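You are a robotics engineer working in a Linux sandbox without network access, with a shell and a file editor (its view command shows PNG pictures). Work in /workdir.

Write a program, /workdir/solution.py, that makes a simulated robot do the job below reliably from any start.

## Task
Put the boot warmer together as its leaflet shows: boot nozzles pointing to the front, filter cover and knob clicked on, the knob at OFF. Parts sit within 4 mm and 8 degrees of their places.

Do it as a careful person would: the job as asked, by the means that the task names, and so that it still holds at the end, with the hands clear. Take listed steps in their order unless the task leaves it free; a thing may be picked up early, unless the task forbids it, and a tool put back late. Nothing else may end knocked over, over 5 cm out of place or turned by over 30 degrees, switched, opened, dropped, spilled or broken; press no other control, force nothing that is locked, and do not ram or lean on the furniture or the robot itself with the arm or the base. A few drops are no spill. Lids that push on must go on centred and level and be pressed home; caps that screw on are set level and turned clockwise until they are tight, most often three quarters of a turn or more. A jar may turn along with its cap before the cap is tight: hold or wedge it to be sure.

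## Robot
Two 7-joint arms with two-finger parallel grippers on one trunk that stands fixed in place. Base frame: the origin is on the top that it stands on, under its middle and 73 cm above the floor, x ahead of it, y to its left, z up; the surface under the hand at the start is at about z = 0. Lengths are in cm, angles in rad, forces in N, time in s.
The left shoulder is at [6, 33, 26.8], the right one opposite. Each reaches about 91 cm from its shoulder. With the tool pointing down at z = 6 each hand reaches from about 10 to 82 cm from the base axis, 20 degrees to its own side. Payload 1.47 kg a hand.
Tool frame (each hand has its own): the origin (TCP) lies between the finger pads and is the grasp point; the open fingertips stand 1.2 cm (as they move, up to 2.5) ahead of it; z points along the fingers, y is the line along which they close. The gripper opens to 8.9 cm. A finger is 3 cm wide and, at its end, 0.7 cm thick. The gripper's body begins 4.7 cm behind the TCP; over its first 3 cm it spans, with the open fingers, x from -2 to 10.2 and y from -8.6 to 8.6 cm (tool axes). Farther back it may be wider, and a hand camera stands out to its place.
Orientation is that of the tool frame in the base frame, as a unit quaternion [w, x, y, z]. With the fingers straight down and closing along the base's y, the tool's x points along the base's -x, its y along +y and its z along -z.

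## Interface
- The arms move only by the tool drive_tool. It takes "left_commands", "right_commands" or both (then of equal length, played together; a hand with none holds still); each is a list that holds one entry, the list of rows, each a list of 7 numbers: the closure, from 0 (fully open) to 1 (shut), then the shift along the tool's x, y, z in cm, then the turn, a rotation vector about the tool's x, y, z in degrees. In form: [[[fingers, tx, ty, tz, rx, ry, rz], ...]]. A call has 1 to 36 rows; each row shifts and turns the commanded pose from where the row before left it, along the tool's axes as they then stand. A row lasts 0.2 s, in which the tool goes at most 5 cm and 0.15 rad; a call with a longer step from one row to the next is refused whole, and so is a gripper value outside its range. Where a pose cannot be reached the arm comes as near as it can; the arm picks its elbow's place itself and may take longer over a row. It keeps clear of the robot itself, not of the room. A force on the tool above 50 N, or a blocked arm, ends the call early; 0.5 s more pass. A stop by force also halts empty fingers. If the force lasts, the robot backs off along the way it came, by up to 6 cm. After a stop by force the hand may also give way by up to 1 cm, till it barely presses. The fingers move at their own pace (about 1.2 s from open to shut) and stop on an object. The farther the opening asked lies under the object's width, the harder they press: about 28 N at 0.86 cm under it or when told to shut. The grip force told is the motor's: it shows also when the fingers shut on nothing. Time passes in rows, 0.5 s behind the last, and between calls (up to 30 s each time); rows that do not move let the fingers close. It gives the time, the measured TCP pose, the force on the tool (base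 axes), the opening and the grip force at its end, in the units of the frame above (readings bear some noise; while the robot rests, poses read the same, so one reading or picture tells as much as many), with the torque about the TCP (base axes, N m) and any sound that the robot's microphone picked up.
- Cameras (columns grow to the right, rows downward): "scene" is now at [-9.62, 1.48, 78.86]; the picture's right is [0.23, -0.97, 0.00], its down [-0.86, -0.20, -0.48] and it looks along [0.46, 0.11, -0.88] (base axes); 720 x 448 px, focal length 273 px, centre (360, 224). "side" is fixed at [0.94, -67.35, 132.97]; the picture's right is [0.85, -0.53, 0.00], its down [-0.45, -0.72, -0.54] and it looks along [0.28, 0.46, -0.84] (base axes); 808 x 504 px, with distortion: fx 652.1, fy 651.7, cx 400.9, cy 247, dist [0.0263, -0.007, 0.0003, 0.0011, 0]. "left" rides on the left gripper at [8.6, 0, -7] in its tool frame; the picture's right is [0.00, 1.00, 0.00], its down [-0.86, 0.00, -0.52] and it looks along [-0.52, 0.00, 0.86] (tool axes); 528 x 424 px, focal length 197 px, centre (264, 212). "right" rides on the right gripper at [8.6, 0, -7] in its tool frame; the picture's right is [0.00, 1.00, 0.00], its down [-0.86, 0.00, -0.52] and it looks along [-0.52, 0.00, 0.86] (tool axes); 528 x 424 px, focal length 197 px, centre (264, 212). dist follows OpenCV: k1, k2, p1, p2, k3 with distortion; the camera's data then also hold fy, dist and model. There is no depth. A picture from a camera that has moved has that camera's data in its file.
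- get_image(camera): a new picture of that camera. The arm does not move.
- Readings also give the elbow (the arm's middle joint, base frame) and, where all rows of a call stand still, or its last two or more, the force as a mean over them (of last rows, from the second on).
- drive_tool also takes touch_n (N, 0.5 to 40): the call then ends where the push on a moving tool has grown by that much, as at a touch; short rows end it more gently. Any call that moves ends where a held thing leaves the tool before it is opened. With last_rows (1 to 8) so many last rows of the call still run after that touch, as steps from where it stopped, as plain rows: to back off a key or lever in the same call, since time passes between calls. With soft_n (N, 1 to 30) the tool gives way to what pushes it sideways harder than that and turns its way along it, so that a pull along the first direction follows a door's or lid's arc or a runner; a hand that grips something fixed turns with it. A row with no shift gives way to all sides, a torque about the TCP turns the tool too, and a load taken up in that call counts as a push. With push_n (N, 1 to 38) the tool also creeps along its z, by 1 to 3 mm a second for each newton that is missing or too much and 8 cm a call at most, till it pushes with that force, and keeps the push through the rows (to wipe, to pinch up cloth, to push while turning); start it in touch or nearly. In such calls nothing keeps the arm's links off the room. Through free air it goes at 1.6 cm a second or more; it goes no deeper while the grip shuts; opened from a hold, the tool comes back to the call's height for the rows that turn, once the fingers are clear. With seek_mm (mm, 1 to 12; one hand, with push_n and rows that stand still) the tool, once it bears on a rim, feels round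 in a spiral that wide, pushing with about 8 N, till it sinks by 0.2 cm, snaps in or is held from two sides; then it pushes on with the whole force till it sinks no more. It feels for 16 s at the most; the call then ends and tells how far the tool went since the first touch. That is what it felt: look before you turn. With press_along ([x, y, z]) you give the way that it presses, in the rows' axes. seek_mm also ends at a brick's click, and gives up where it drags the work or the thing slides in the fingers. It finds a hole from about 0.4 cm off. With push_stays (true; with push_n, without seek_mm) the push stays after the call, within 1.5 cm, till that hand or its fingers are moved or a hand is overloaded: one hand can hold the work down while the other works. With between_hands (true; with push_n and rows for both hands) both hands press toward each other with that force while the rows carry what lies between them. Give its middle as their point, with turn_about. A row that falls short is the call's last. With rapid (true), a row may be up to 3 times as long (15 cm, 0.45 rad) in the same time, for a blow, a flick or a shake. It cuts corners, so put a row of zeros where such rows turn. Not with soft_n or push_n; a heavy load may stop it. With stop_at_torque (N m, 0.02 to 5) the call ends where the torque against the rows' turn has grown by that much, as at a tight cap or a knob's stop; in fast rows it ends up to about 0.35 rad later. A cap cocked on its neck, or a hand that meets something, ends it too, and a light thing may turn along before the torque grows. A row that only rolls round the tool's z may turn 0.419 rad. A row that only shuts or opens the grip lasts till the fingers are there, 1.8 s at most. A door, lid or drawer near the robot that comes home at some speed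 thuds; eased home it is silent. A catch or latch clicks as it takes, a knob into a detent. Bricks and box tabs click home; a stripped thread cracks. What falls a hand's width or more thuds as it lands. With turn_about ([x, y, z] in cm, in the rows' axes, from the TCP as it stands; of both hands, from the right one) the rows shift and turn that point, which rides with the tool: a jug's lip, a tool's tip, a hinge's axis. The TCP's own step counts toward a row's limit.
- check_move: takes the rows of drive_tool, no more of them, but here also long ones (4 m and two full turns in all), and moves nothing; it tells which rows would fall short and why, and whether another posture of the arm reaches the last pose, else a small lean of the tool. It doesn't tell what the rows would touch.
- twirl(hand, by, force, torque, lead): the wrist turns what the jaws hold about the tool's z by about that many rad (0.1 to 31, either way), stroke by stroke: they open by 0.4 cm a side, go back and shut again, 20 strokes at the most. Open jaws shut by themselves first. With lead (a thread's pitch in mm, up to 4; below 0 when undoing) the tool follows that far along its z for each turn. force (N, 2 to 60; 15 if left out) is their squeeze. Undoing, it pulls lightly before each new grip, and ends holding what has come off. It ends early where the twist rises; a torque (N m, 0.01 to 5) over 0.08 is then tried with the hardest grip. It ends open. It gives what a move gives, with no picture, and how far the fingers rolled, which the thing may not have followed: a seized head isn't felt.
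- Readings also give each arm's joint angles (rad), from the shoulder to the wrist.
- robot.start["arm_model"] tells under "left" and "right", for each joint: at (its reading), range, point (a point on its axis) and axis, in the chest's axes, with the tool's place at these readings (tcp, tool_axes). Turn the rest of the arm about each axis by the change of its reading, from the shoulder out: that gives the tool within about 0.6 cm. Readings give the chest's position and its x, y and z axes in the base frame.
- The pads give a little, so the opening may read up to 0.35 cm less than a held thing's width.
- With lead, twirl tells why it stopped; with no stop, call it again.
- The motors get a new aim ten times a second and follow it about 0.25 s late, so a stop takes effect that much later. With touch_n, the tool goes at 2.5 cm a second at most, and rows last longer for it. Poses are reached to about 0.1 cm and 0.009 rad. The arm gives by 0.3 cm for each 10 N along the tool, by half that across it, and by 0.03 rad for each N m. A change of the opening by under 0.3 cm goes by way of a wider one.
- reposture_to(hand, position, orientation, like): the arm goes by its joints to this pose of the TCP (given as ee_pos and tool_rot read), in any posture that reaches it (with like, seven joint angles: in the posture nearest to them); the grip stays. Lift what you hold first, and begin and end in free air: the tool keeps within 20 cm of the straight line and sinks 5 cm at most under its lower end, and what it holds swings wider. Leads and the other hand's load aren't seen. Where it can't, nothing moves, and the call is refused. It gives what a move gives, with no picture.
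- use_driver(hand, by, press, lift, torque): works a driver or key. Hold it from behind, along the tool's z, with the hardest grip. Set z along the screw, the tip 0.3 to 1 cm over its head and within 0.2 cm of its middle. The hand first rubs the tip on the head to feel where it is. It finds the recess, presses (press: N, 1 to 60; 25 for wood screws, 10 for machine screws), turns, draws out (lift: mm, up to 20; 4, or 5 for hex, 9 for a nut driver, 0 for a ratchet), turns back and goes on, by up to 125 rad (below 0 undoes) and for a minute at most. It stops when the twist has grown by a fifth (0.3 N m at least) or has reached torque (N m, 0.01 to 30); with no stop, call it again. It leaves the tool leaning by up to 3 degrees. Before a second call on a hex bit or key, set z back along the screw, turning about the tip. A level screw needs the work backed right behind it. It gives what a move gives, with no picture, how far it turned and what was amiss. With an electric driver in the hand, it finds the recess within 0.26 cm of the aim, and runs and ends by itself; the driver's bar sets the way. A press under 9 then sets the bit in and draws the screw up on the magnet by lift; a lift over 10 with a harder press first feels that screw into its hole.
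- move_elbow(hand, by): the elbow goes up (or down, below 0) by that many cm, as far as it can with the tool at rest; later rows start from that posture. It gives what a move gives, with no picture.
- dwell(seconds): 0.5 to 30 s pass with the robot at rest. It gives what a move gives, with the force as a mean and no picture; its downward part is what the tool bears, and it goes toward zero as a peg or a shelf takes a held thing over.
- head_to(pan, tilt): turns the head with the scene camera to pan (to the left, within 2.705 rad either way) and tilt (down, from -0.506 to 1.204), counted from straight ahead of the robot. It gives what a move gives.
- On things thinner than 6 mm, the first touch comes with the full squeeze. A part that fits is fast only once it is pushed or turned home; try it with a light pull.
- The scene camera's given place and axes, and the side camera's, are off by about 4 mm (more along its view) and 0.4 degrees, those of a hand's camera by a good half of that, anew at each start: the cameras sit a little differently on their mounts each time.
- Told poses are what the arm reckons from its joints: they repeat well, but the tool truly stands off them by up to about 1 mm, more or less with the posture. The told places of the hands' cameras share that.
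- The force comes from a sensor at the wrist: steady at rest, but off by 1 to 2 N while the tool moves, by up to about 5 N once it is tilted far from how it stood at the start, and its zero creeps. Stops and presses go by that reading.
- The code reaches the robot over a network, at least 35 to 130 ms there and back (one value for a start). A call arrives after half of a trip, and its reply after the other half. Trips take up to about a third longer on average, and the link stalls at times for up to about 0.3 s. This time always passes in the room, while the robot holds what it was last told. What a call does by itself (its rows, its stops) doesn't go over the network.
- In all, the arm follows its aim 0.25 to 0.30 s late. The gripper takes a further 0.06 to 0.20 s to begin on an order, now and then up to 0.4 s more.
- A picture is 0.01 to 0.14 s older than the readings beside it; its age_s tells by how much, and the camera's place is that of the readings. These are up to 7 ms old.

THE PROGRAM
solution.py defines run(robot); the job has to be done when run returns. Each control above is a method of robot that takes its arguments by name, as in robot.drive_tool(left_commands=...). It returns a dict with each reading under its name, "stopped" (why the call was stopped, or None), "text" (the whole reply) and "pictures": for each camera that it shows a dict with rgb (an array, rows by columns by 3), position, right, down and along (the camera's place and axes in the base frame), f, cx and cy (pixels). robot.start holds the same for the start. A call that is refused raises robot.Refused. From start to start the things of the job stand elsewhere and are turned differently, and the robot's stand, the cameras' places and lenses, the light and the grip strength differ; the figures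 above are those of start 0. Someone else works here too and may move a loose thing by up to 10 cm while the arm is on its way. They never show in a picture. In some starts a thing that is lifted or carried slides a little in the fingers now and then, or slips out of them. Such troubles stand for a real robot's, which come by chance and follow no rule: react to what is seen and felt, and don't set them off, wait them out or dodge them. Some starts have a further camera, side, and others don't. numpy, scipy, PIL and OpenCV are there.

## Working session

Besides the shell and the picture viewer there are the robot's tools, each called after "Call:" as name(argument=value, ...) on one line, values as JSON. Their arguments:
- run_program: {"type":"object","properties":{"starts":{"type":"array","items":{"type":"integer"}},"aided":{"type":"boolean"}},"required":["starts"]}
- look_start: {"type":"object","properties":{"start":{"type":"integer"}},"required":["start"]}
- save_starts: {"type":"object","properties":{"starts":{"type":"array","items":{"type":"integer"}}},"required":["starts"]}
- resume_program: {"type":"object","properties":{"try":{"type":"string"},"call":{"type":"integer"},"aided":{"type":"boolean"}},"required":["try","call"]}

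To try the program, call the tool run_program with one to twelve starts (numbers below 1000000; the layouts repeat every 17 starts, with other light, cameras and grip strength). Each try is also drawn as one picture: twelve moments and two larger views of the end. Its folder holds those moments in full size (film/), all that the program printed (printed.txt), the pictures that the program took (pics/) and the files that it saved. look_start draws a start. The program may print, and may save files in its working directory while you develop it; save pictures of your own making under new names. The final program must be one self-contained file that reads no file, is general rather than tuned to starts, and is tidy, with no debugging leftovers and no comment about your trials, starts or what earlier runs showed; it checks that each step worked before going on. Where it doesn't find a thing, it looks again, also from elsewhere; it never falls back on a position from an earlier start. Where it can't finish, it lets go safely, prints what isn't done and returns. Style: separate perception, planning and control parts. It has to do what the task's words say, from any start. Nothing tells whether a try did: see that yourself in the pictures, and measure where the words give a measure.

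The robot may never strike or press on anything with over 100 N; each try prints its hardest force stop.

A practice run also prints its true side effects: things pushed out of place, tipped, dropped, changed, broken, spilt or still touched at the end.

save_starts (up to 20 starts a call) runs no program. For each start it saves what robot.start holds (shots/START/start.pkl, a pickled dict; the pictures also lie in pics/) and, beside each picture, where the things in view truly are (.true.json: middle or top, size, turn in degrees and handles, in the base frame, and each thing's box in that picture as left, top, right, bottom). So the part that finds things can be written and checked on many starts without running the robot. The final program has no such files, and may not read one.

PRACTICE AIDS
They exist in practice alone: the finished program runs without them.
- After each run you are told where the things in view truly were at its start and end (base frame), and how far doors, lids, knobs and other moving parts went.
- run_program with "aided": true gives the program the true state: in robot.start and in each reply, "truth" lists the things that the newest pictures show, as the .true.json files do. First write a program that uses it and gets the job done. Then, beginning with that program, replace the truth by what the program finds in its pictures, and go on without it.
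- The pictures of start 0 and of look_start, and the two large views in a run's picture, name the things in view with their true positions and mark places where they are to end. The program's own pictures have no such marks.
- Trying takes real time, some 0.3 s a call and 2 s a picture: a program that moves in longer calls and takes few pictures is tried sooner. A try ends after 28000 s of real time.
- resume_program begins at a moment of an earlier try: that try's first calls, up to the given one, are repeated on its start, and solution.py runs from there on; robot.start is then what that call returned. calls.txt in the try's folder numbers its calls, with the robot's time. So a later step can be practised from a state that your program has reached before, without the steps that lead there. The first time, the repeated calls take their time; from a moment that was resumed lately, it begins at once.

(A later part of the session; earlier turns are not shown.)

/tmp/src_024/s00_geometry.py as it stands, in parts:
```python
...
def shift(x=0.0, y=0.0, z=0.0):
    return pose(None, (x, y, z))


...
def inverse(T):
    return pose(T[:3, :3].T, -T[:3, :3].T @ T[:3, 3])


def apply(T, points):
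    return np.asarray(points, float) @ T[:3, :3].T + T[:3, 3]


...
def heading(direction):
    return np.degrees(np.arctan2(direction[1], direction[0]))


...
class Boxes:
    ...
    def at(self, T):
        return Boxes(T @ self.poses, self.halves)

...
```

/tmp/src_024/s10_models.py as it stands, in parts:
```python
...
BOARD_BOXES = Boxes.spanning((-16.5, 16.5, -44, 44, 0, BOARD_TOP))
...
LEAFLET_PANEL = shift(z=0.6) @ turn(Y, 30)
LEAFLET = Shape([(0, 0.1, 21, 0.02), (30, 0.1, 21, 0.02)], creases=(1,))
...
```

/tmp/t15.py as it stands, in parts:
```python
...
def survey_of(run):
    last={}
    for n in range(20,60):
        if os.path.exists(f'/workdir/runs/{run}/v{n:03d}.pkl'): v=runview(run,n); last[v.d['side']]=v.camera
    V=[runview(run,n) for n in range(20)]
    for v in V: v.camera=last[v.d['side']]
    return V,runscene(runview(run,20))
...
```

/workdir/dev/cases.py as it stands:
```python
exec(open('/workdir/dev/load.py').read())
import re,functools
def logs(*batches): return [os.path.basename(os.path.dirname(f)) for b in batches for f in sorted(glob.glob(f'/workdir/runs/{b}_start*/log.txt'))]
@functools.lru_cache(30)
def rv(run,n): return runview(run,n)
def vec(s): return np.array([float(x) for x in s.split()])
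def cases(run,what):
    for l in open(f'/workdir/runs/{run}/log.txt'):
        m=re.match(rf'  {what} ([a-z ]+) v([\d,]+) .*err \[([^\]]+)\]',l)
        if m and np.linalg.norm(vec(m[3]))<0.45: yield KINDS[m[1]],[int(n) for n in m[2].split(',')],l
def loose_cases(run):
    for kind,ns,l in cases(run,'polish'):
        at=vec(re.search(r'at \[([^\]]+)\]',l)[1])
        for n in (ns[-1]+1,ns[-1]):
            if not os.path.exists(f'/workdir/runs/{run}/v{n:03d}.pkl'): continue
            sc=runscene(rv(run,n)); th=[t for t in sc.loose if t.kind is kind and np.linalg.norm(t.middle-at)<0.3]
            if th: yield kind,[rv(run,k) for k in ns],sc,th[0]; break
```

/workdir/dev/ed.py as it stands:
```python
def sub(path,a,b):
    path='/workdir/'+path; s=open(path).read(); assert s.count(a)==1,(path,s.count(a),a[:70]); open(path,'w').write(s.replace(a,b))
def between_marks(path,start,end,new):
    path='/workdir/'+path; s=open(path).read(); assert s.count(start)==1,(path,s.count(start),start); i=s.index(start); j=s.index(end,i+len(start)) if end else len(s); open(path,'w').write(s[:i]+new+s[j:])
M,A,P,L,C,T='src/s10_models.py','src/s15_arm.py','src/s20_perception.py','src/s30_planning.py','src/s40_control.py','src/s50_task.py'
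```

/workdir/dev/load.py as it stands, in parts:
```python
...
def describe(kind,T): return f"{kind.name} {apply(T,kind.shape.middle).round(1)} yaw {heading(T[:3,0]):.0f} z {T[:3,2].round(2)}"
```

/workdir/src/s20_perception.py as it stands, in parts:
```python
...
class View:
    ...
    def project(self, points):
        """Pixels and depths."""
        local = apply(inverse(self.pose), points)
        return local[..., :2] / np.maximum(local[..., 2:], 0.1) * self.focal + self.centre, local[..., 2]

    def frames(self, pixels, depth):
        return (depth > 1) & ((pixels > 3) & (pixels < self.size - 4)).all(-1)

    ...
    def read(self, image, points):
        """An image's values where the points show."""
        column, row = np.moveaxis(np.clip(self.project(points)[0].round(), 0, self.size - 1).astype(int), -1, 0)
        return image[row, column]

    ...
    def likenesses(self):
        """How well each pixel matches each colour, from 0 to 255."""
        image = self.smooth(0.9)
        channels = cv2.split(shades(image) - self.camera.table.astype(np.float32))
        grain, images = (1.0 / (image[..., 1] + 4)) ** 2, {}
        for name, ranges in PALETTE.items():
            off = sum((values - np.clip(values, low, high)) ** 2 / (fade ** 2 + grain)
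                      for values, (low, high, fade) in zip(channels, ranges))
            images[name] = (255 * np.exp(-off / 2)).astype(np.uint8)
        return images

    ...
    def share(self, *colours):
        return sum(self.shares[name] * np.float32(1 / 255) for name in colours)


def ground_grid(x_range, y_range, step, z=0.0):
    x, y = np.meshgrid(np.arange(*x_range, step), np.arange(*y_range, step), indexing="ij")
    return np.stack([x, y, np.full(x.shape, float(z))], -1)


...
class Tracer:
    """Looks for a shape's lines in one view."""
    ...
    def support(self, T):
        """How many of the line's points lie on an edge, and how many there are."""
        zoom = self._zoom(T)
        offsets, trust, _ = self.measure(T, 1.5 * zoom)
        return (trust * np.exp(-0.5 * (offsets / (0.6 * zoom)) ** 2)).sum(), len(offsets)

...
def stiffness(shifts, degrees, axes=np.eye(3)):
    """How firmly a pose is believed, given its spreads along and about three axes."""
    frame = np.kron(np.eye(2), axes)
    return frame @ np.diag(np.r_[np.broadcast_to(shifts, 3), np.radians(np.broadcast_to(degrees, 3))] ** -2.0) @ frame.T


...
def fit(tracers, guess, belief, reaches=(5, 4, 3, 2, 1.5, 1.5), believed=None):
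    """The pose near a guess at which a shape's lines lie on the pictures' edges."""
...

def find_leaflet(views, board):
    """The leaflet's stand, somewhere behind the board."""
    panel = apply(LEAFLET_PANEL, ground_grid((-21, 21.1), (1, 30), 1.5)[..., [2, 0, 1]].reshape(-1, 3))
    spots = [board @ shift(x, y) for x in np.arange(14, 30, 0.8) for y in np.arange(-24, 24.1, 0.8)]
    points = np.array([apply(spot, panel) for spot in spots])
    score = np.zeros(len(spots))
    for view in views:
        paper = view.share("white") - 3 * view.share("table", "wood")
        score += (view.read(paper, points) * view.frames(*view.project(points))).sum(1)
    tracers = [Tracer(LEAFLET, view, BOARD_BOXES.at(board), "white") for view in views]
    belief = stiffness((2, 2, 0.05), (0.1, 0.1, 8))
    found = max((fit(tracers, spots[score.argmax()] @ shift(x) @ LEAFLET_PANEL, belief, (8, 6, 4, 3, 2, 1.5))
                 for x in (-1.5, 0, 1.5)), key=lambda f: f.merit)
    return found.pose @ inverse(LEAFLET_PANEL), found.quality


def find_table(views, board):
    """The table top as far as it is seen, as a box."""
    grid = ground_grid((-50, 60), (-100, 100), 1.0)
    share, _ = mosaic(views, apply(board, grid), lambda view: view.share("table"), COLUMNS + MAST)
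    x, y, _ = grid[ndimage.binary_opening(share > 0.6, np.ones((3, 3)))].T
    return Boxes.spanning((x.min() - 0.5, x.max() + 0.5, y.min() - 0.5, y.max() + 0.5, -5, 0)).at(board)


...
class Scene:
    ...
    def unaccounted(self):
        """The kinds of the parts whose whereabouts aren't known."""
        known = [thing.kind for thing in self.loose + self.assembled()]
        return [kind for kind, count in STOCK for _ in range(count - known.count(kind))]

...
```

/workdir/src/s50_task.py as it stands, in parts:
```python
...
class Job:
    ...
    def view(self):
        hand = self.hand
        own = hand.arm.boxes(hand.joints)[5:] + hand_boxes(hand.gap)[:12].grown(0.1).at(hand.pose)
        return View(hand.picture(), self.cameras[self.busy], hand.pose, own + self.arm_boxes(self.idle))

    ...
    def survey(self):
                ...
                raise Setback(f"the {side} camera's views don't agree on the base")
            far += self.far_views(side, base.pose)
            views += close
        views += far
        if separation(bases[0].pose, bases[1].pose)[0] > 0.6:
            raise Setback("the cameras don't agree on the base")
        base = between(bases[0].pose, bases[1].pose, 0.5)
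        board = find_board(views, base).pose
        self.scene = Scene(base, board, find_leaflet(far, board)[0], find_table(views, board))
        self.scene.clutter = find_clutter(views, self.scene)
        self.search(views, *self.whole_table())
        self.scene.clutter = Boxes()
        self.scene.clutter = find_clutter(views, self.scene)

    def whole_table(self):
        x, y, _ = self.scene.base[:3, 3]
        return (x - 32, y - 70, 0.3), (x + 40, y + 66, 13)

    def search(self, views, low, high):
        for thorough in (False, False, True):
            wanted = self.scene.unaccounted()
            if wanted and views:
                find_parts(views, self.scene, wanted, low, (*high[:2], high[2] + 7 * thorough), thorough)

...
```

```bash
cd /workdir; python - <<'EOF'
exec(open('dev/ed.py').read())
sub(P,'''        grain, images = (1.0 / (image[..., 1] + 4)) ** 2, {}
''','''        grain, images = (1.0 / (image[..., 1] + 4)) ** 2, {}
        overexposed = (image.max(2) > 250) & (image.min(2) > 225)
''')
sub(P,'''            images[name] = (255 * np.exp(-off / 2)).astype(np.uint8)
''','''            images[name] = (255 * np.where(overexposed, name == "white", np.exp(-off / 2))).astype(np.uint8)
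''')
between_marks(P,'def find_leaflet(views, board):','def find_table(','''def find_leaflet(views, board):
    """The leaflet's stand, somewhere behind the board. Colours tell how far to the side, outlines how far back."""
    panel = apply(LEAFLET_PANEL, ground_grid((-21, 21.1), (1, 30), 1.5)[..., [2, 0, 1]].reshape(-1, 3))
    papers = [view.share("white") - 3 * view.share("table", "wood") for view in views]
    tracers = [Tracer(LEAFLET, view, BOARD_BOXES.at(board), "white") for view in views]

    def filled(spot):
        points = apply(spot, panel)
        return sum(view.read(paper, points) @ view.frames(*view.project(points)) for view, paper in zip(views, papers))

    spots = [max((board @ shift(x, y) for y in np.arange(-24, 24.1, 0.8)), key=filled) for x in np.arange(14, 30, 1.2)]
    belief = stiffness((2, 2, 0.05), (0.1, 0.1, 8))
    fits = [fit(tracers, spot @ shift(y=y) @ LEAFLET_PANEL, belief, (8, 6, 4, 3, 2, 1.5))
            for spot in spots for y in (-1.5, 0, 1.5)]
    return max(fits, key=lambda found: found.merit).pose @ inverse(LEAFLET_PANEL)


''')
sub(T,'find_leaflet(far, board)[0]','find_leaflet(far, board)')
EOF
awk 'length>120' src/*.py
cat > /tmp/t17.py <<'EOF'
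exec(open('/tmp/t15.py').read().split("if __name__")[0])
for run in logs(*sys.argv[1:]):
    try: V,sc=survey_of(run)
    except KeyError: continue
    far=[V[k] for k in (10,11,12,17,18,19)]; t=time.time()
    L=find_leaflet(far,sc.board); rel=inverse(sc.board)@L; old=inverse(sc.board)@sc.leaflet
    tr=[Tracer(LEAFLET,v,BOARD_BOXES.at(sc.board),'white') for v in far]
    q=lambda L:(lambda h,n:round(h/n,2))(*np.sum([t.support(L@LEAFLET_PANEL) for t in tr],0))
    print(run[4:],rel[:2,3].round(1),round(heading(rel[:3,0]),1),q(L),'old',old[:2,3].round(1),q(sc.leaflet),round(time.time()-t),flush=True)
EOF
export OMP_NUM_THREADS=1; (timeout 550 python /tmp/t17.py 024 018 > /tmp/o1 2>&1 & timeout 550 python /tmp/t17.py 023 015 > /tmp/o2 2>&1; wait); cat /tmp/o1 /tmp/o2
```

```text
start221 [17.   0.1] 0.1 0.82 old [17.   0.1] 0.81 6
start222 [17.1  0. ] 0.1 0.8 old [17.1  0. ] 0.8 5
start223 [17.1 -0.1] -0.1 0.82 old [17.1 -0.1] 0.82 5
start224 [17.1  0. ] -0.1 0.73 old [17.1  0. ] 0.73 5
start227 [17.6  9.8] 0.5 0.78 old [17.6  9.8] 0.78 5
start228 [17.2 -0. ] 0.0 0.67 old [28.  -0.9] 0.37 5
start229 [17.2 -0. ] 0.1 0.67 old [17.2 -0. ] 0.66 6
start230 [17.4  1.2] -0.6 0.76 old [17.4  1.2] 0.76 6
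start232 [17.4 -0.3] -0.1 0.75 old [17.4 -0.3] 0.75 5
start233 [17.2 -0. ] 0.0 0.58 old [17.2 -0. ] 0.59 5
start236 [17.1  0. ] 0.1 0.74 old [17.1  0. ] 0.74 5
start237 [17.2  0.1] -0.1 0.81 old [17.2  0.1] 0.81 5
start51 [17.1  0.1] -0.0 0.84 old [17.1  0.1] 0.84 5
start52 [17.2  0. ] 0.2 0.72 old [17.2 -0. ] 0.72 5
start53 [17.2 -0. ] -0.0 0.9 old [17.2 -0. ] 0.9 5
start54 [17.2 -0. ] 0.0 0.9 old [17.2 -0. ] 0.9 5
start55 [17.2  0.1] -0.2 0.61 old [17.2  0.1] 0.6 5
start56 [17.1  0. ] -0.0 0.86 old [17.1  0. ] 0.87 6
start57 [17.6  9.9] 0.6 0.84 old [17.6  9.1] 0.52 5
start58 [17.1  0. ] -0.1 0.84 old [17.1  0. ] 0.84 5
start59 [17.1  0. ] 0.2 0.79 old [17.1  0. ] 0.79 4
start60 [17.4  1.3] -0.4 0.67 old [17.4  1.3] 0.67 5
start62 [17.4 -0.3] -0.0 0.88 old [17.4 -0.3] 0.88 5
start66 [17.1  0. ] 0.1 0.87 old [17.1  0. ] 0.87 5
start202 [17.1 -0. ] 0.1 0.85 old [17.1 -0. ] 0.85 7
start203 [17.1  0. ] 0.0 0.82 old [17.1  0. ] 0.82 5
start204 [17.1  0.1] -0.0 0.89 old [17.1  0.1] 0.89 5
start205 [17.1 -0.1] 0.1 0.81 old [17.1 -0.1] 0.8 5
start206 [17.3 -0. ] -0.0 0.75 old [17.3 -0. ] 0.75 5
start207 [17.1  0. ] -0.1 0.8 old [17.1  0. ] 0.8 5
start208 [17.1 -0. ] -0.0 0.76 old [17.1 -0. ] 0.76 5
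start210 [17.5 10.1] 0.7 0.75 old [17.5 10.1] 0.75 5
start211 [17.1  0. ] -0.0 0.74 old [17.1  0. ] 0.74 5
start212 [17.1  0.1] 0.0 0.88 old [17.1  0.1] 0.88 5
start213 [17.4  1.2] -0.5 0.81 old [17.4  1.2] 0.81 5
start215 [17.3 -0.1] -0.3 0.73 old [17.3 -0.1] 0.73 5
start34 [17.  0.] 0.0 0.82 old [17.  0.] 0.82 5
start36 [17.2  0.1] -0.1 0.84 old [17.2  0.1] 0.85 5
start37 [17.2 -0.1] 0.0 0.88 old [17.2 -0.1] 0.88 5
start38 [17. -0.] 0.1 0.78 old [17. -0.] 0.78 6
start40 [17.6 10. ] 0.5 0.7 old [17.6 10. ] 0.7 5
start41 [17.1 -0. ] -0.0 0.79 old [17.1 -0. ] 0.79 5
start42 [17.1  0. ] -0.0 0.75 old [17.1  0. ] 0.75 5
start43 [17.4  1.3] -0.5 0.82 old [17.4  1.3] 0.82 5
start45 [17.3 -0.3] -0.0 0.75 old [17.3 -0.3] 0.75 5
start49 [17. -0.] -0.0 0.83 old [17. -0.] 0.83 5
```

```bash
cd /workdir; python - <<'EOF'
import glob,re,collections
for f in sorted(glob.glob('runs/02[34]_start*/log.txt'))+sorted(glob.glob('runs/018_start*/log.txt')):
    L=open(f).read().split('\n')
    plans=collections.Counter(re.match(r'PLAN (.*) #',l)[1] for l in L if l.startswith('PLAN'))
    left=[l.split('left ')[1] for l in L if 'find_parts' in l and 'thorough True' in l and not l.endswith('[]')]
    print(f[5:17],{k:v for k,v in plans.items() if v>3},collections.Counter(left) or '', sum(l.startswith('RECOVER') for l in L))
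EOF
grep -n "RECOVER\|PLAN\|misfit\|INSPECT" runs/024_start232/log.txt | cut -c1-190 | head -50
```

```text
023_start202 {'right glove tube': 5, 'right glove paddle': 6}  2
023_start203 {}  1
023_start204 {'right glove paddle': 4}  0
023_start205 {}  1
023_start206 {'right boot nozzle': 7} Counter({"['boot nozzle']": 1}) 2
023_start207 {'right upper boot tube': 4, 'right glove paddle': 4}  0
023_start208 {}  1
023_start210 {}  0
023_start211 {}  0
023_start212 {'right glove paddle': 4}  0
023_start213 {'right upper boot tube': 4}  2
023_start215 {'drip trough': 9}  9
024_start221 {'right glove paddle': 4}  1
024_start222 {}  0
024_start223 {} Counter({"['boot tube']": 1}) 1
024_start224 {'right upper boot tube': 4, 'right glove paddle': 4}  0
024_start227 {'drip trough': 4} Counter({"['drip trough']": 1}) 1
024_start228 {} Counter({"['timer knob']": 7}) 0
024_start229 {'right glove paddle': 8}  2
024_start230 {'right upper boot tube': 4}  0
024_start232 {'filter cover': 8}  4
024_start233 {'right upper boot tube': 4}  1
024_start236 {'right glove paddle': 6}  1
024_start237 {'right upper boot tube': 8}  3
018_start51/ {'right glove paddle': 4}  0
018_start52/ {}  0
018_start53/ {}  1
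018_start54/ {'right upper boot tube': 4, 'right glove paddle': 4}  0
018_start55/ {}  0
018_start56/ {}  1
018_start57/ {'right upper boot tube': 6}  1
018_start58/ {}  2
018_start59/ {'right glove paddle': 4}  1
018_start60/ {'right upper boot tube': 5}  0
018_start62/ {}  1
018_start66/ {'right glove paddle': 6}  0
20:PLAN air filter #47 58s: left air filter [27.2 36.4  3.7] cost 5.3 w 6.6 slant 15/15 pt [-1.   0.   4.9] goal [33.8  6.2  4.8] back False
34:  misfit air filter 0.13
35:PLAN filter cover #66 2s: right filter cover [27.2 25.1  2.3] cost 3.2 w 3.0 slant 0/0 pt [0.  2.6 1.4] goal [33.9  6.2  8.2] back False
43:RECOVER #82 the right hand didn't get through: stopped (right hand): the held thing left the tool; the commanded pose is now the measured one None
45:INSPECT [29.52 24.89  0.  ]
51:PLAN filter cover #94 27s: DETOUR left filter cover [32.8 29.8  2.3] cost 24.0 w 3.0 slant 0/90 pt [0.  0.4 1. ] goal [58.9 50.9  4.1] back False
52:INSPECT [32.82 29.84  2.31]
58:PLAN filter cover #100 31s: DETOUR left filter cover [33.  30.1  2.3] cost 24.0 w 3.0 slant 0/90 pt [ 0.  -0.4  1. ] goal [58.9 50.9  4.1] back False
65:RECOVER #114 the left hand didn't get through: stopped in row 3 (left hand): the held thing left the tool; the commanded pose is now the measured one None
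67:INSPECT [58.17 51.37  0.  ]
72:PLAN filter cover #123 100s: DETOUR left filter cover [59.5 50.3  4.1] cost 7.6 w 3.0 slant 0/0 pt [ 0.  -1.   1.2] goal [59.6 49.   4.1] back False
73:INSPECT [59.52 50.26  4.1 ]
77:PLAN filter cover #129 102s: DETOUR left filter cover [59.5 50.3  4.1] cost 7.6 w 3.0 slant 0/0 pt [ 0.  -1.   1.2] goal [59.6 49.   4.1] back False
86:PLAN filter cover #148 7s: left filter cover [59.6 50.   4.1] cost 4.2 w 3.0 slant 45/45 pt [ 0.  -0.6  2.1] goal [34.   6.2  8.2] back False
87:INSPECT [59.63 49.96  4.1 ]
91:PLAN filter cover #155 7s: left filter cover [59.6 49.9  4.1] cost 4.2 w 3.0 slant 45/45 pt [ 0.  -0.6  2.1] goal [34.   6.2  8.2] back False
108:  misfit filter cover 0.16
109:RECOVER #179 a catch has come undone [34.43  2.04  8.26]
110:INSPECT [34.43  2.04  8.26]
113:PLAN filter cover #185 4s: left filter cover [33.9  6.3  9.3] cost 0.7 w 3.0 slant 0/0 pt [0.  0.  1.2] goal [33.8  6.2  8.2] back False
127:  misfit filter cover 0.13
128:PLAN knob #202 4s: right timer knob [ 29.6 -40.2   2.2] cost 4.4 w 3.1 slant 0/0 pt [-0.3 -1.1  1.3] goal [33.9 -3.1  8.2] back False
132:RECOVER #211 the fingers met something by the timer knob [ 29.62 -40.1    2.15]
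133:INSPECT [ 29.62 -40.1    2.15]
139:PLAN knob #219 40s: DETOUR right boot tube [ 32.4 -45.3   5.4] cost 5.5 w 4.2 slant 15/15 pt [0.  0.  8.4] goal [ 52. -50.   0.] back False
148:PLAN knob #237 3s: right timer knob [ 29.6 -40.1   2.1] cost 2.3 w 3.1 slant 0/0 pt [0.  0.  1.1] goal [33.7 -3.   8.2] back False
166:  misfit knob 0.08
167:PLAN drip trough #268 49s: right drip trough [ 19.  -41.1   2.2] cost 9.8 w 4.4 slant 35/30 pt [0.  5.6 2.6] goal [27.5  2.   7.2] back False
182:  misfit drip trough 0.1
183:PLAN left lower boot tube #297 13s: right boot tube [ 51.9 -49.9   5.4] cost 0.6 w 4.2 slant 0/0 pt [0.  0.  8.4] goal [40.9  7.3  6. ] back False
197:  misfit left lower boot tube 0.12
198:PLAN right lower boot tube #316 16s: left boot tube [44.  22.3  6.6] cost 0.5 w 4.2 slant 0/0 pt [0.  0.  8.4] goal [40.9 -3.1  6. ] back False
212:  misfit right lower boot tube 0.13
213:PLAN left upper boot tube #338 8s: left boot tube [53.2 37.1  6.6] cost 0.4 w 4.2 slant 0/0 pt [0.  0.  8.4] goal [40.9  7.3 14.6] back False
229:  misfit left upper boot tube 0.21
230:PLAN right upper boot tube #357 2s: left boot tube [ 25.3 -24.4   6.6] cost 1.1 w 4.2 slant 15/15 pt [0.  0.  8.4] goal [41.  -3.1 14.6] back False
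245:  misfit right upper boot tube 0.17
246:PLAN left boot nozzle #376 4s: left boot nozzle [37.9 41.   4.7] cost 0.6 w 4.6 slant 0/0 pt [0.1 0.  4.7] goal [40.9  7.3 23.2] back False
261:  misfit left boot nozzle 0.19
262:PLAN right boot nozzle #396 2s: right boot nozzle [ 38.  -36.9   4.7] cost 0.7 w 4.6 slant 0/0 pt [0.1 0.  4.7] goal [41.  -3.1 23.2] back False
277:  misfit right boot nozzle 0.49
278:PLAN left glove tube #417 5s: right glove tube [17.2 -4.3  4.8] cost 0.9 w 3.0 slant 15/15 pt [0.  0.  7.2] goal [35.1 14.2  6.1] back False
292:  misfit left glove tube 0.1
293:PLAN right glove tube #437 2s: left glove tube [35.3 23.8  6. ] cost 0.9 w 3.0 slant 15/15 pt [0.  0.  7.2] goal [ 35.4 -10.2   6. ] back False
307:  misfit right glove tube 0.07
308:PLAN left glove paddle #462 3s: left glove paddle [ 33.2 -21.4   6. ] cost 1.0 w 1.8 slant 0/0 pt [0. 0. 7.] goal [35.2 14.3 13.4] back False
323:  misfit left glove paddle 0.12
324:PLAN right glove paddle #483 11s: DETOUR left glove paddle [29.9 54.5  1.3] cost 8.7 w 5.2 slant 36/60 pt [0.7 0.  4.7] goal [59.6 48.1  0. ] back False
325:INSPECT [29.9  54.49  1.27]
328:PLAN right glove paddle #489 14s: DETOUR left glove paddle [30.1 54.5  1.3] cost 8.7 w 5.2 slant 36/60 pt [0.7 0.  4.7] goal [59.6 48.1  0. ] back False
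```

```bash
cd /workdir; cat > /tmp/t18.py <<'EOF'
exec(open('/tmp/t15.py').read().split("if __name__")[0])
class J(Job):
    def __init__(s,sc): s.scene=sc
for run in sys.argv[1:]:
    V,sc=survey_of(run); sc.leaflet=find_leaflet([V[k] for k in (10,11,12,17,18,19)],sc.board); j=J(sc); n=len(sc.loose); t=time.time()
    want=[k.name for k in sc.unaccounted()]
    j.search(V,*j.whole_table())
    print(run,want,[describe(t.kind,t.pose) for t in sc.loose[n:]],round(time.time()-t),flush=True)
EOF
OMP_NUM_THREADS=1 timeout 500 python /tmp/t18.py 024_start228 024_start223 015_start43 015_start49
```

```text
024_start228 ['timer knob'] ['timer knob [ 28.9 -41.2   2.1] yaw -4 z [0. 0. 1.]'] 5
024_start223 ['boot tube'] ['boot tube [ 38.3 -45.6   5.4] yaw 72 z [0. 0. 1.]'] 8
015_start43 ['boot tube'] ['boot tube [ 11.6 -24.4   2.1] yaw 87 z [-1.    0.06  0.  ]'] 13
015_start49 ['boot tube'] ['boot tube [ 35.2 -55.5   5.4] yaw 10 z [-0. -0.  1.]'] 7
```

```bash
cd /workdir; grep -n -B9 -A8 "RECOVER" runs/024_start223/log.txt | cut -c1-190; sed -n 128,138p runs/024_start232/log.txt | cut -c1-190; grep -n -B12 -A3 "RECOVER" runs/024_start236/log.txt | cut -c1-190;
```

```text
49-    #92 t174 r touch_n=10 [33.9   6.16 11.77] F [0.  0.1 0.7] gap 3.0  TOUCH
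50-  inserted 0
51-  base v27 q 0.82 n 390 at [34.37  1.99  1.2 ] -0.03 [[34.4, 2.0, 5.3]]
52-  standing filter cover v27 q 0.83 n 145 moved [-0.01 -0.01  0.01] [-0.3 -0.1 -0. ] err [-0.03 -0.03  0.01] yaw 180/0 tilt 0.3/0
53-  misfit filter cover 0.06
54-PLAN knob #95 5s: right timer knob [ 26.6 -39.2   2.2] cost 2.1 w 3.1 slant 15/15 pt [ 0.1 -0.1  1.5] goal [33.9 -3.2  8.2] back False
55-  polish timer knob v28 at [ 26.7 -39.2   2.2] q 0.59 n 42 moved [0.1  1.55] err [-0.02  0.03 -0.05] yaw 25/25 tilt 0.0/0
56-  polish timer knob v28,29 at [ 26.7 -39.2   2.1] q 0.67 n 104 moved [0.03 0.01] err [-0.03 -0.   -0.05] yaw 25/25 tilt 0.0/0
57-    #103 t191 r touch_n=6 [ 27.97 -39.6    6.77] F [0.2 0.4 1.3] gap 4.41  TOUCH
58:RECOVER #103 the fingers met something by the timer knob [ 26.67 -39.2    2.15]
59-INSPECT [ 26.67 -39.2    2.15]
60-  base v30,31,32 q 0.59 n 320 at [34.3   2.18  1.22] 0.09 []
61-  polish drip trough v30,31,32 at [ 26.6 -25.3   2.4] q 0.64 n 686 moved [0.13 0.23] err [-0.06  0.04  0.02] yaw -0/0 tilt 0.2/0
62-  polish boot nozzle v30,31,32 at [ 38.  -37.    4.7] q 0.70 n 404 moved [0.05 0.11] err [-0.05  0.02  0.03] yaw 0/0 tilt 0.1/0
63-  polish timer knob v30,31,32 at [ 26.7 -39.2   2.1] q 0.60 n 120 moved [0.01 0.55] err [-0.03  0.01 -0.05] yaw 25/25 tilt 0.0/0
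64-  polish boot tube v30,31,32 at [ 38.3 -45.6   5.4] q 0.61 n 458 moved [0.04 6.12] err [-0.01 -0.   -0.  ] yaw 72/72 tilt 0.1/0
65-  find_parts v30,31,32 14s thorough False wanted 1 left []
66-PLAN knob #111 2s: right timer knob [ 26.7 -39.2   2.1] cost 3.0 w 3.1 slant 15/15 pt [-0.6 -0.1  1.2] goal [33.8 -3.   8.2] back False
PLAN knob #202 4s: right timer knob [ 29.6 -40.2   2.2] cost 4.4 w 3.1 slant 0/0 pt [-0.3 -1.1  1.3] goal [33.9 -3.1  8.2] back False
  polish timer knob v59 at [ 29.6 -40.1   2.2] q 0.55 n 40 moved [0.06 1.78] err [ 0.    0.09 -0.05] yaw -98/262 tilt 0.0/0
  polish timer knob v59,60 at [ 29.6 -40.1   2.2] q 0.56 n 115 moved [0.02 0.56] err [ 0.02  0.1  -0.05] yaw -98/262 tilt 0.0/0
    #211 t501 r touch_n=6 [ 28.68 -39.64   6.08] F [ 0.1 -0.2  1.6] gap 4.48  TOUCH
RECOVER #211 the fingers met something by the timer knob [ 29.62 -40.1    2.15]
INSPECT [ 29.62 -40.1    2.15]
  base v61,62,63 q 0.75 n 498 at [34.19  2.22  1.21] 0.32 []
  polish boot nozzle v61,62,63 at [ 38.  -36.9   4.7] q 0.76 n 330 moved [0.04 0.23] err [-0.02  0.12  0.02] yaw 0/0 tilt 0.0/0
  polish drip trough v61,62,63 at [ 19.  -41.1   2.2] q 0.68 n 873 moved [0.08 0.95] err [-0.02  0.01  0.06] yaw 146/-34 tilt 7.7/8
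  polish boot tube v61,62,63 at [ 32.4 -45.3   5.4] q 0.68 n 443 moved [0.17 0.81] err [0.07 0.11 0.  ] yaw 5/95 tilt 0.1/0
  polish timer knob v61,62,63 at [ 29.6 -40.1   2.1] q 0.65 n 114 moved [0.03 0.14] err [ 0.01  0.08 -0.05] yaw -98/262 tilt 0.0/0
71-  base v38 q 0.89 n 397 at [34.42 -7.99  1.25] -0.12 [[34.5, -8.0, 5.3]]
72-  insert: home [ 34.1  -13.23  11.19]
73-    #131 t244 r touch_n=5 [ 34.1  -13.24  12.97] F [0.  0.4 0.1] gap 3.0  
74-    #132 t247 r touch_n=5 [ 34.12 -13.3   11.04] F [ 1.1 -1.2 -0.8] gap 2.96 snap TOUCH
75-    #133 t248 r touch_n=10 [ 34.11 -13.31  11.03] F [-0.3 -0.7  0.6] gap 2.96  TOUCH
76-  inserted 0
77-  base v39 q 0.91 n 457 at [34.41 -7.98  1.24] -0.18 [[34.5, -8.0, 5.3]]
78-  standing timer knob v39 q 0.62 n 39 moved [-0.02 -0.01  0.  ] [-0.3  0.1 -5.3] err [-0.13 -0.01 -0.02] yaw -6/-6 tilt 0.2/0
79-  misfit knob 0.67
80-  base v40,41,42 q 0.84 n 1318 at [34.39 -7.95  1.25] -0.14 [[34.5, -8.0, 5.3]]
81-  standing timer knob v40,41,42 q 0.65 n 117 moved [-0.01  0.    0.03] [-0.1  0.1 -6.1] err [-0.13  0.04  0.02] yaw -6/-6 tilt 0.1/0
82-  misfit knob 0.76
83:RECOVER #142 the knob isn't in its place [ 33.89 -13.2    9.18]
84-INSPECT [ 33.89 -13.2    9.18]
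85-  base v43,44,45 q 0.86 n 1317 at [34.4  -7.94  1.23] -0.13 [[34.5, -8.0, 5.3]]
86-  polish timer knob v43,44,45 at [ 33.9 -13.2   9.2] q 0.67 n 117 moved [0.04 6.03] err [-0.13  0.05 -0.05] yaw -6/-6 tilt 0.0/0
```

```bash
cd /workdir; cat src/s40_control.py; grep -n -B8 -A6 "didn't come up" runs/024_start229/log.txt | cut -c1-190
```

```text
# ======================================================================================
# Control: rows for the robot, and what it reads back
# ======================================================================================

class Setback(Exception):
    """A step that didn't go as planned, and where that was."""

    def __init__(self, text, where=None):
        super().__init__(text)
        self.where = where


class NoWay(Setback):
    """A move that wasn't begun."""


class Stuck(Exception):
    """The job can't go on."""


def rows_along(path, closure, stride):
    """Rows that follow a path of tool poses, setting off and ending gently."""
    steps = np.array([separation(A, B) for A, B in zip(path, path[1:])])
    effort = np.r_[0, np.cumsum(np.maximum(steps[:, 0] / stride, steps[:, 1] / 7.5) + 1e-9)]
    count = int(np.ceil(effort[-1]))
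    shares = np.ones(count) if count < 2 else np.r_[0.5, np.ones(count - 1), 0.5]
    places = np.interp(np.cumsum(shares) / shares.sum() * effort[-1], effort, np.arange(len(path)))
    rows, here = [], path[0]
    for place in places:
        k = min(int(place), len(path) - 2)
        there = between(path[k], path[k + 1], place - k)
        step = inverse(here) @ there
        rows.append([closure, *step[:3, 3].tolist(), *np.degrees(rotation_vector(step[:3, :3])).tolist()])
        here = there
    return rows


class Hand:
    """One arm of the robot, with its gripper and its camera."""

    def __init__(self, robot, name):
        self.robot, self.name = robot, name
        start = robot.start
        self.arm = Arm(start["arm_model"][name], pose(np.array(start["chest axes"]).T, start["chest position"]))
        self.catches = 0  # snaps heard less pops heard
        self._read(start)
        self.closure = float(np.clip(1 - self.gap / OPEN_GAP, 0, 1))

    def _read(self, reply):
        w, x, y, z = reply[f"{self.name}_tool_rot"]
        self.pose = pose(Rotation.from_quat([x, y, z, w]).as_matrix(), reply[f"{self.name}_ee_pos"])
        self.joints = np.array(reply[f"{self.name}_joint angles"], float)
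        self.gap = reply[f"{self.name}_finger_gap"]
        self.force = np.array(reply[f"{self.name}_wrist_force"], float)
        self._listen(reply)
        return reply["stopped"]

    def _listen(self, reply):
        heard = str(reply.get("heard", ""))
        self.catches += heard.count("snap") - heard.count("pop")

    def _drive(self, rows, **options):
        """Plays the rows. Gives the reason why they were stopped, or None."""
        for first in range(0, len(rows), 36):
            commands = {f"{self.name}_commands": [rows[first:first + 36]]}
            try:
                stopped = self._read(self.robot.drive_tool(**commands, **options))
            except self.robot.Refused as refusal:
                raise Setback(f"the {self.name} hand refused a move: {refusal}") from None
            if stopped:
                return stopped
        return None

    def _still(self, count=1):
        return [[self.closure, 0, 0, 0, 0, 0, 0]] * count

    def slide(self, *targets, stride=3.0, **options):
        """Goes in straight lines through the targets."""
        corners = [self.pose, *targets]
        rows = [row for A, B in zip(corners, corners[1:]) for row in rows_along([A, B], self.closure, stride)]
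        return self._drive(rows, **options)

    def travel(self, legs, target):
        """Follows a route that ends at the target."""
        for leg in legs:
            end = target if leg is legs[-1] else self.arm.tools(leg.posture)[0]
            stopped = self._swing(leg.posture, end) if leg.by_joints else self.slide(end, stride=4.0)
            if not stopped and leg is legs[-1] and self.is_off(end, 0.3) and not self.is_off(end, 1.5):
                stopped = self.slide(end)
            if stopped or self.is_off(end, 0.6 if leg is legs[-1] else 1.5):
                raise Setback(f"the {self.name} hand didn't get through: {stopped or 'out of reach'}")

    def is_off(self, target, tolerance):
        distance, angle = separation(self.pose, target)
        return distance > tolerance or angle > 3 * tolerance

    def _swing(self, posture, end):
        """Goes by the joints, in pieces so short that the robot has no reason to choose another way."""
        change = np.abs(posture - self.joints)
        if change.max() < 0.2:
            return self.slide(end)
        stops = np.linspace(self.joints, posture, int(change[:6].max() / 1.2) + 2)[1:]
        for q, T in zip(stops, [*self.arm.tools(stops)[:-1], end]):
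            x, y, z, w = Rotation.from_matrix(T[:3, :3]).as_quat().tolist()
            try:
                stopped = self._read(self.robot.reposture_to(hand=self.name, position=T[:3, 3].tolist(),
                                                             orientation=[w, x, y, z], like=q.tolist()))
            except self.robot.Refused:
                on_the_way = self.arm.tools(np.linspace(self.joints, q, 20)[1:-1])
                stopped = self._drive(rows_along([self.pose, *on_the_way, T], self.closure, 4.0))
            if stopped or self.is_off(T, 1.5):
                return stopped or "out of reach"
        return None

    def open_to(self, gap):
        self.closure = float(np.clip(1 - gap / OPEN_GAP, 0, 1))
        self._drive(self._still())

    def grip(self):
        self.closure = 1.0
        self._drive(self._still())
        self._drive(self._still())

    def holds(self, width):
        return self.closure == 1.0 and -0.5 < self.gap - width < 0.4

    def lower(self, target, force):
        """Goes slowly toward a target till it meets that force. The stop leaves the hand all but unloaded."""
        return self.slide(target, stride=0.25, touch_n=force)

    def seek(self):
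        """Feels around on a rim for the way in."""
        self._drive(self._still(6), push_n=10, press_along=self._downward(), seek_mm=4)

    def drag(self, target):
        return self.slide(target, stride=0.6, push_n=5, press_along=self._downward())

    def _downward(self):
        return (-self.pose[2, :3]).tolist()

    def _weigh(self):
        self._drive(self._still(3))
        return self.force[2]

    def resists_pull(self):
        """Whether what the hand holds stays put under a light pull."""
        at_rest = self._weigh()
        for _ in range(5):
            self.slide(shift(z=0.07) @ self.pose)
            if at_rest - self._weigh() > 3:
                return True
        return False

    def picture(self):
        reply = self.robot.get_image(camera=self.name)
        self._listen(reply)
        return reply["pictures"][self.name]
245-  base v82,83,84 q 0.59 n 40 at [34.18 -2.75  1.16] -0.63 []
246-  polish glove paddle v82,83,84 at [ 57.7 -63.1   1.3] q 0.82 n 376 moved [0.02 0.06] err [ 0.03 -0.02 -0.03] yaw -136/45 tilt 96.4/96
247-PLAN right glove paddle #368 16s: right glove paddle [ 57.7 -63.1   1.3] cost 7.2 w 5.2 slant 51/45 pt [0.9 0.  6.6] goal [ 35.3 -15.1  13.4] back False
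248-  polish glove paddle v85 at [ 57.7 -63.2   1.3] q 0.80 n 146 moved [0.04 0.05] err [ 0.   -0.05 -0.03] yaw -135/45 tilt 96.4/96
249-  polish glove paddle v85,86 at [ 57.7 -63.1   1.3] q 0.80 n 345 moved [0.02 0.14] err [ 0.03 -0.04 -0.03] yaw -136/45 tilt 96.4/96
250-    #375 t792 r touch_n=6 [ 55.44 -65.4    2.99] F [ 0.7 -1.3  1.7] gap 6.59  
251-  grip gap 5.22 F [ 0.6 -1.2  1.8]
252-    #378 t797 r  [ 55.41 -65.32   7.59] F [ 0.7 -1.4  1.5] gap 0.0  stopped in row 4 (right hand): the held thing left the tool; the commanded pose is now the measured one
253:RECOVER #378 the glove paddle didn't come up [ 57.73 -63.14   1.27]
254-INSPECT [ 57.73 -63.14   1.27]
255-  base v87,88,89 q 0.54 n 84 at [34.27 -2.7   1.16] -0.43 []
256-  polish glove paddle v87,88,89 at [ 57.8 -63.8   1.3] q 0.83 n 379 moved [0.   0.52] err [ 0.01 -0.02 -0.03] yaw -146/34 tilt 96.4/96
257-  find_parts v87,88,89 5s thorough False wanted 1 left []
258-  base v90,91,92 q 0.80 n 557 at [34.43 -3.06  1.16] 0.09 [[34.4, -3.0, 5.3]]
259-  standing glove tube v90,91,92 q 0.68 n 205 moved [0.01 0.   0.01] [ 0.1 -0.3 -0.4] err [ 0.07 -0.06 -0.03] yaw -0/0 tilt 0.3/0
```

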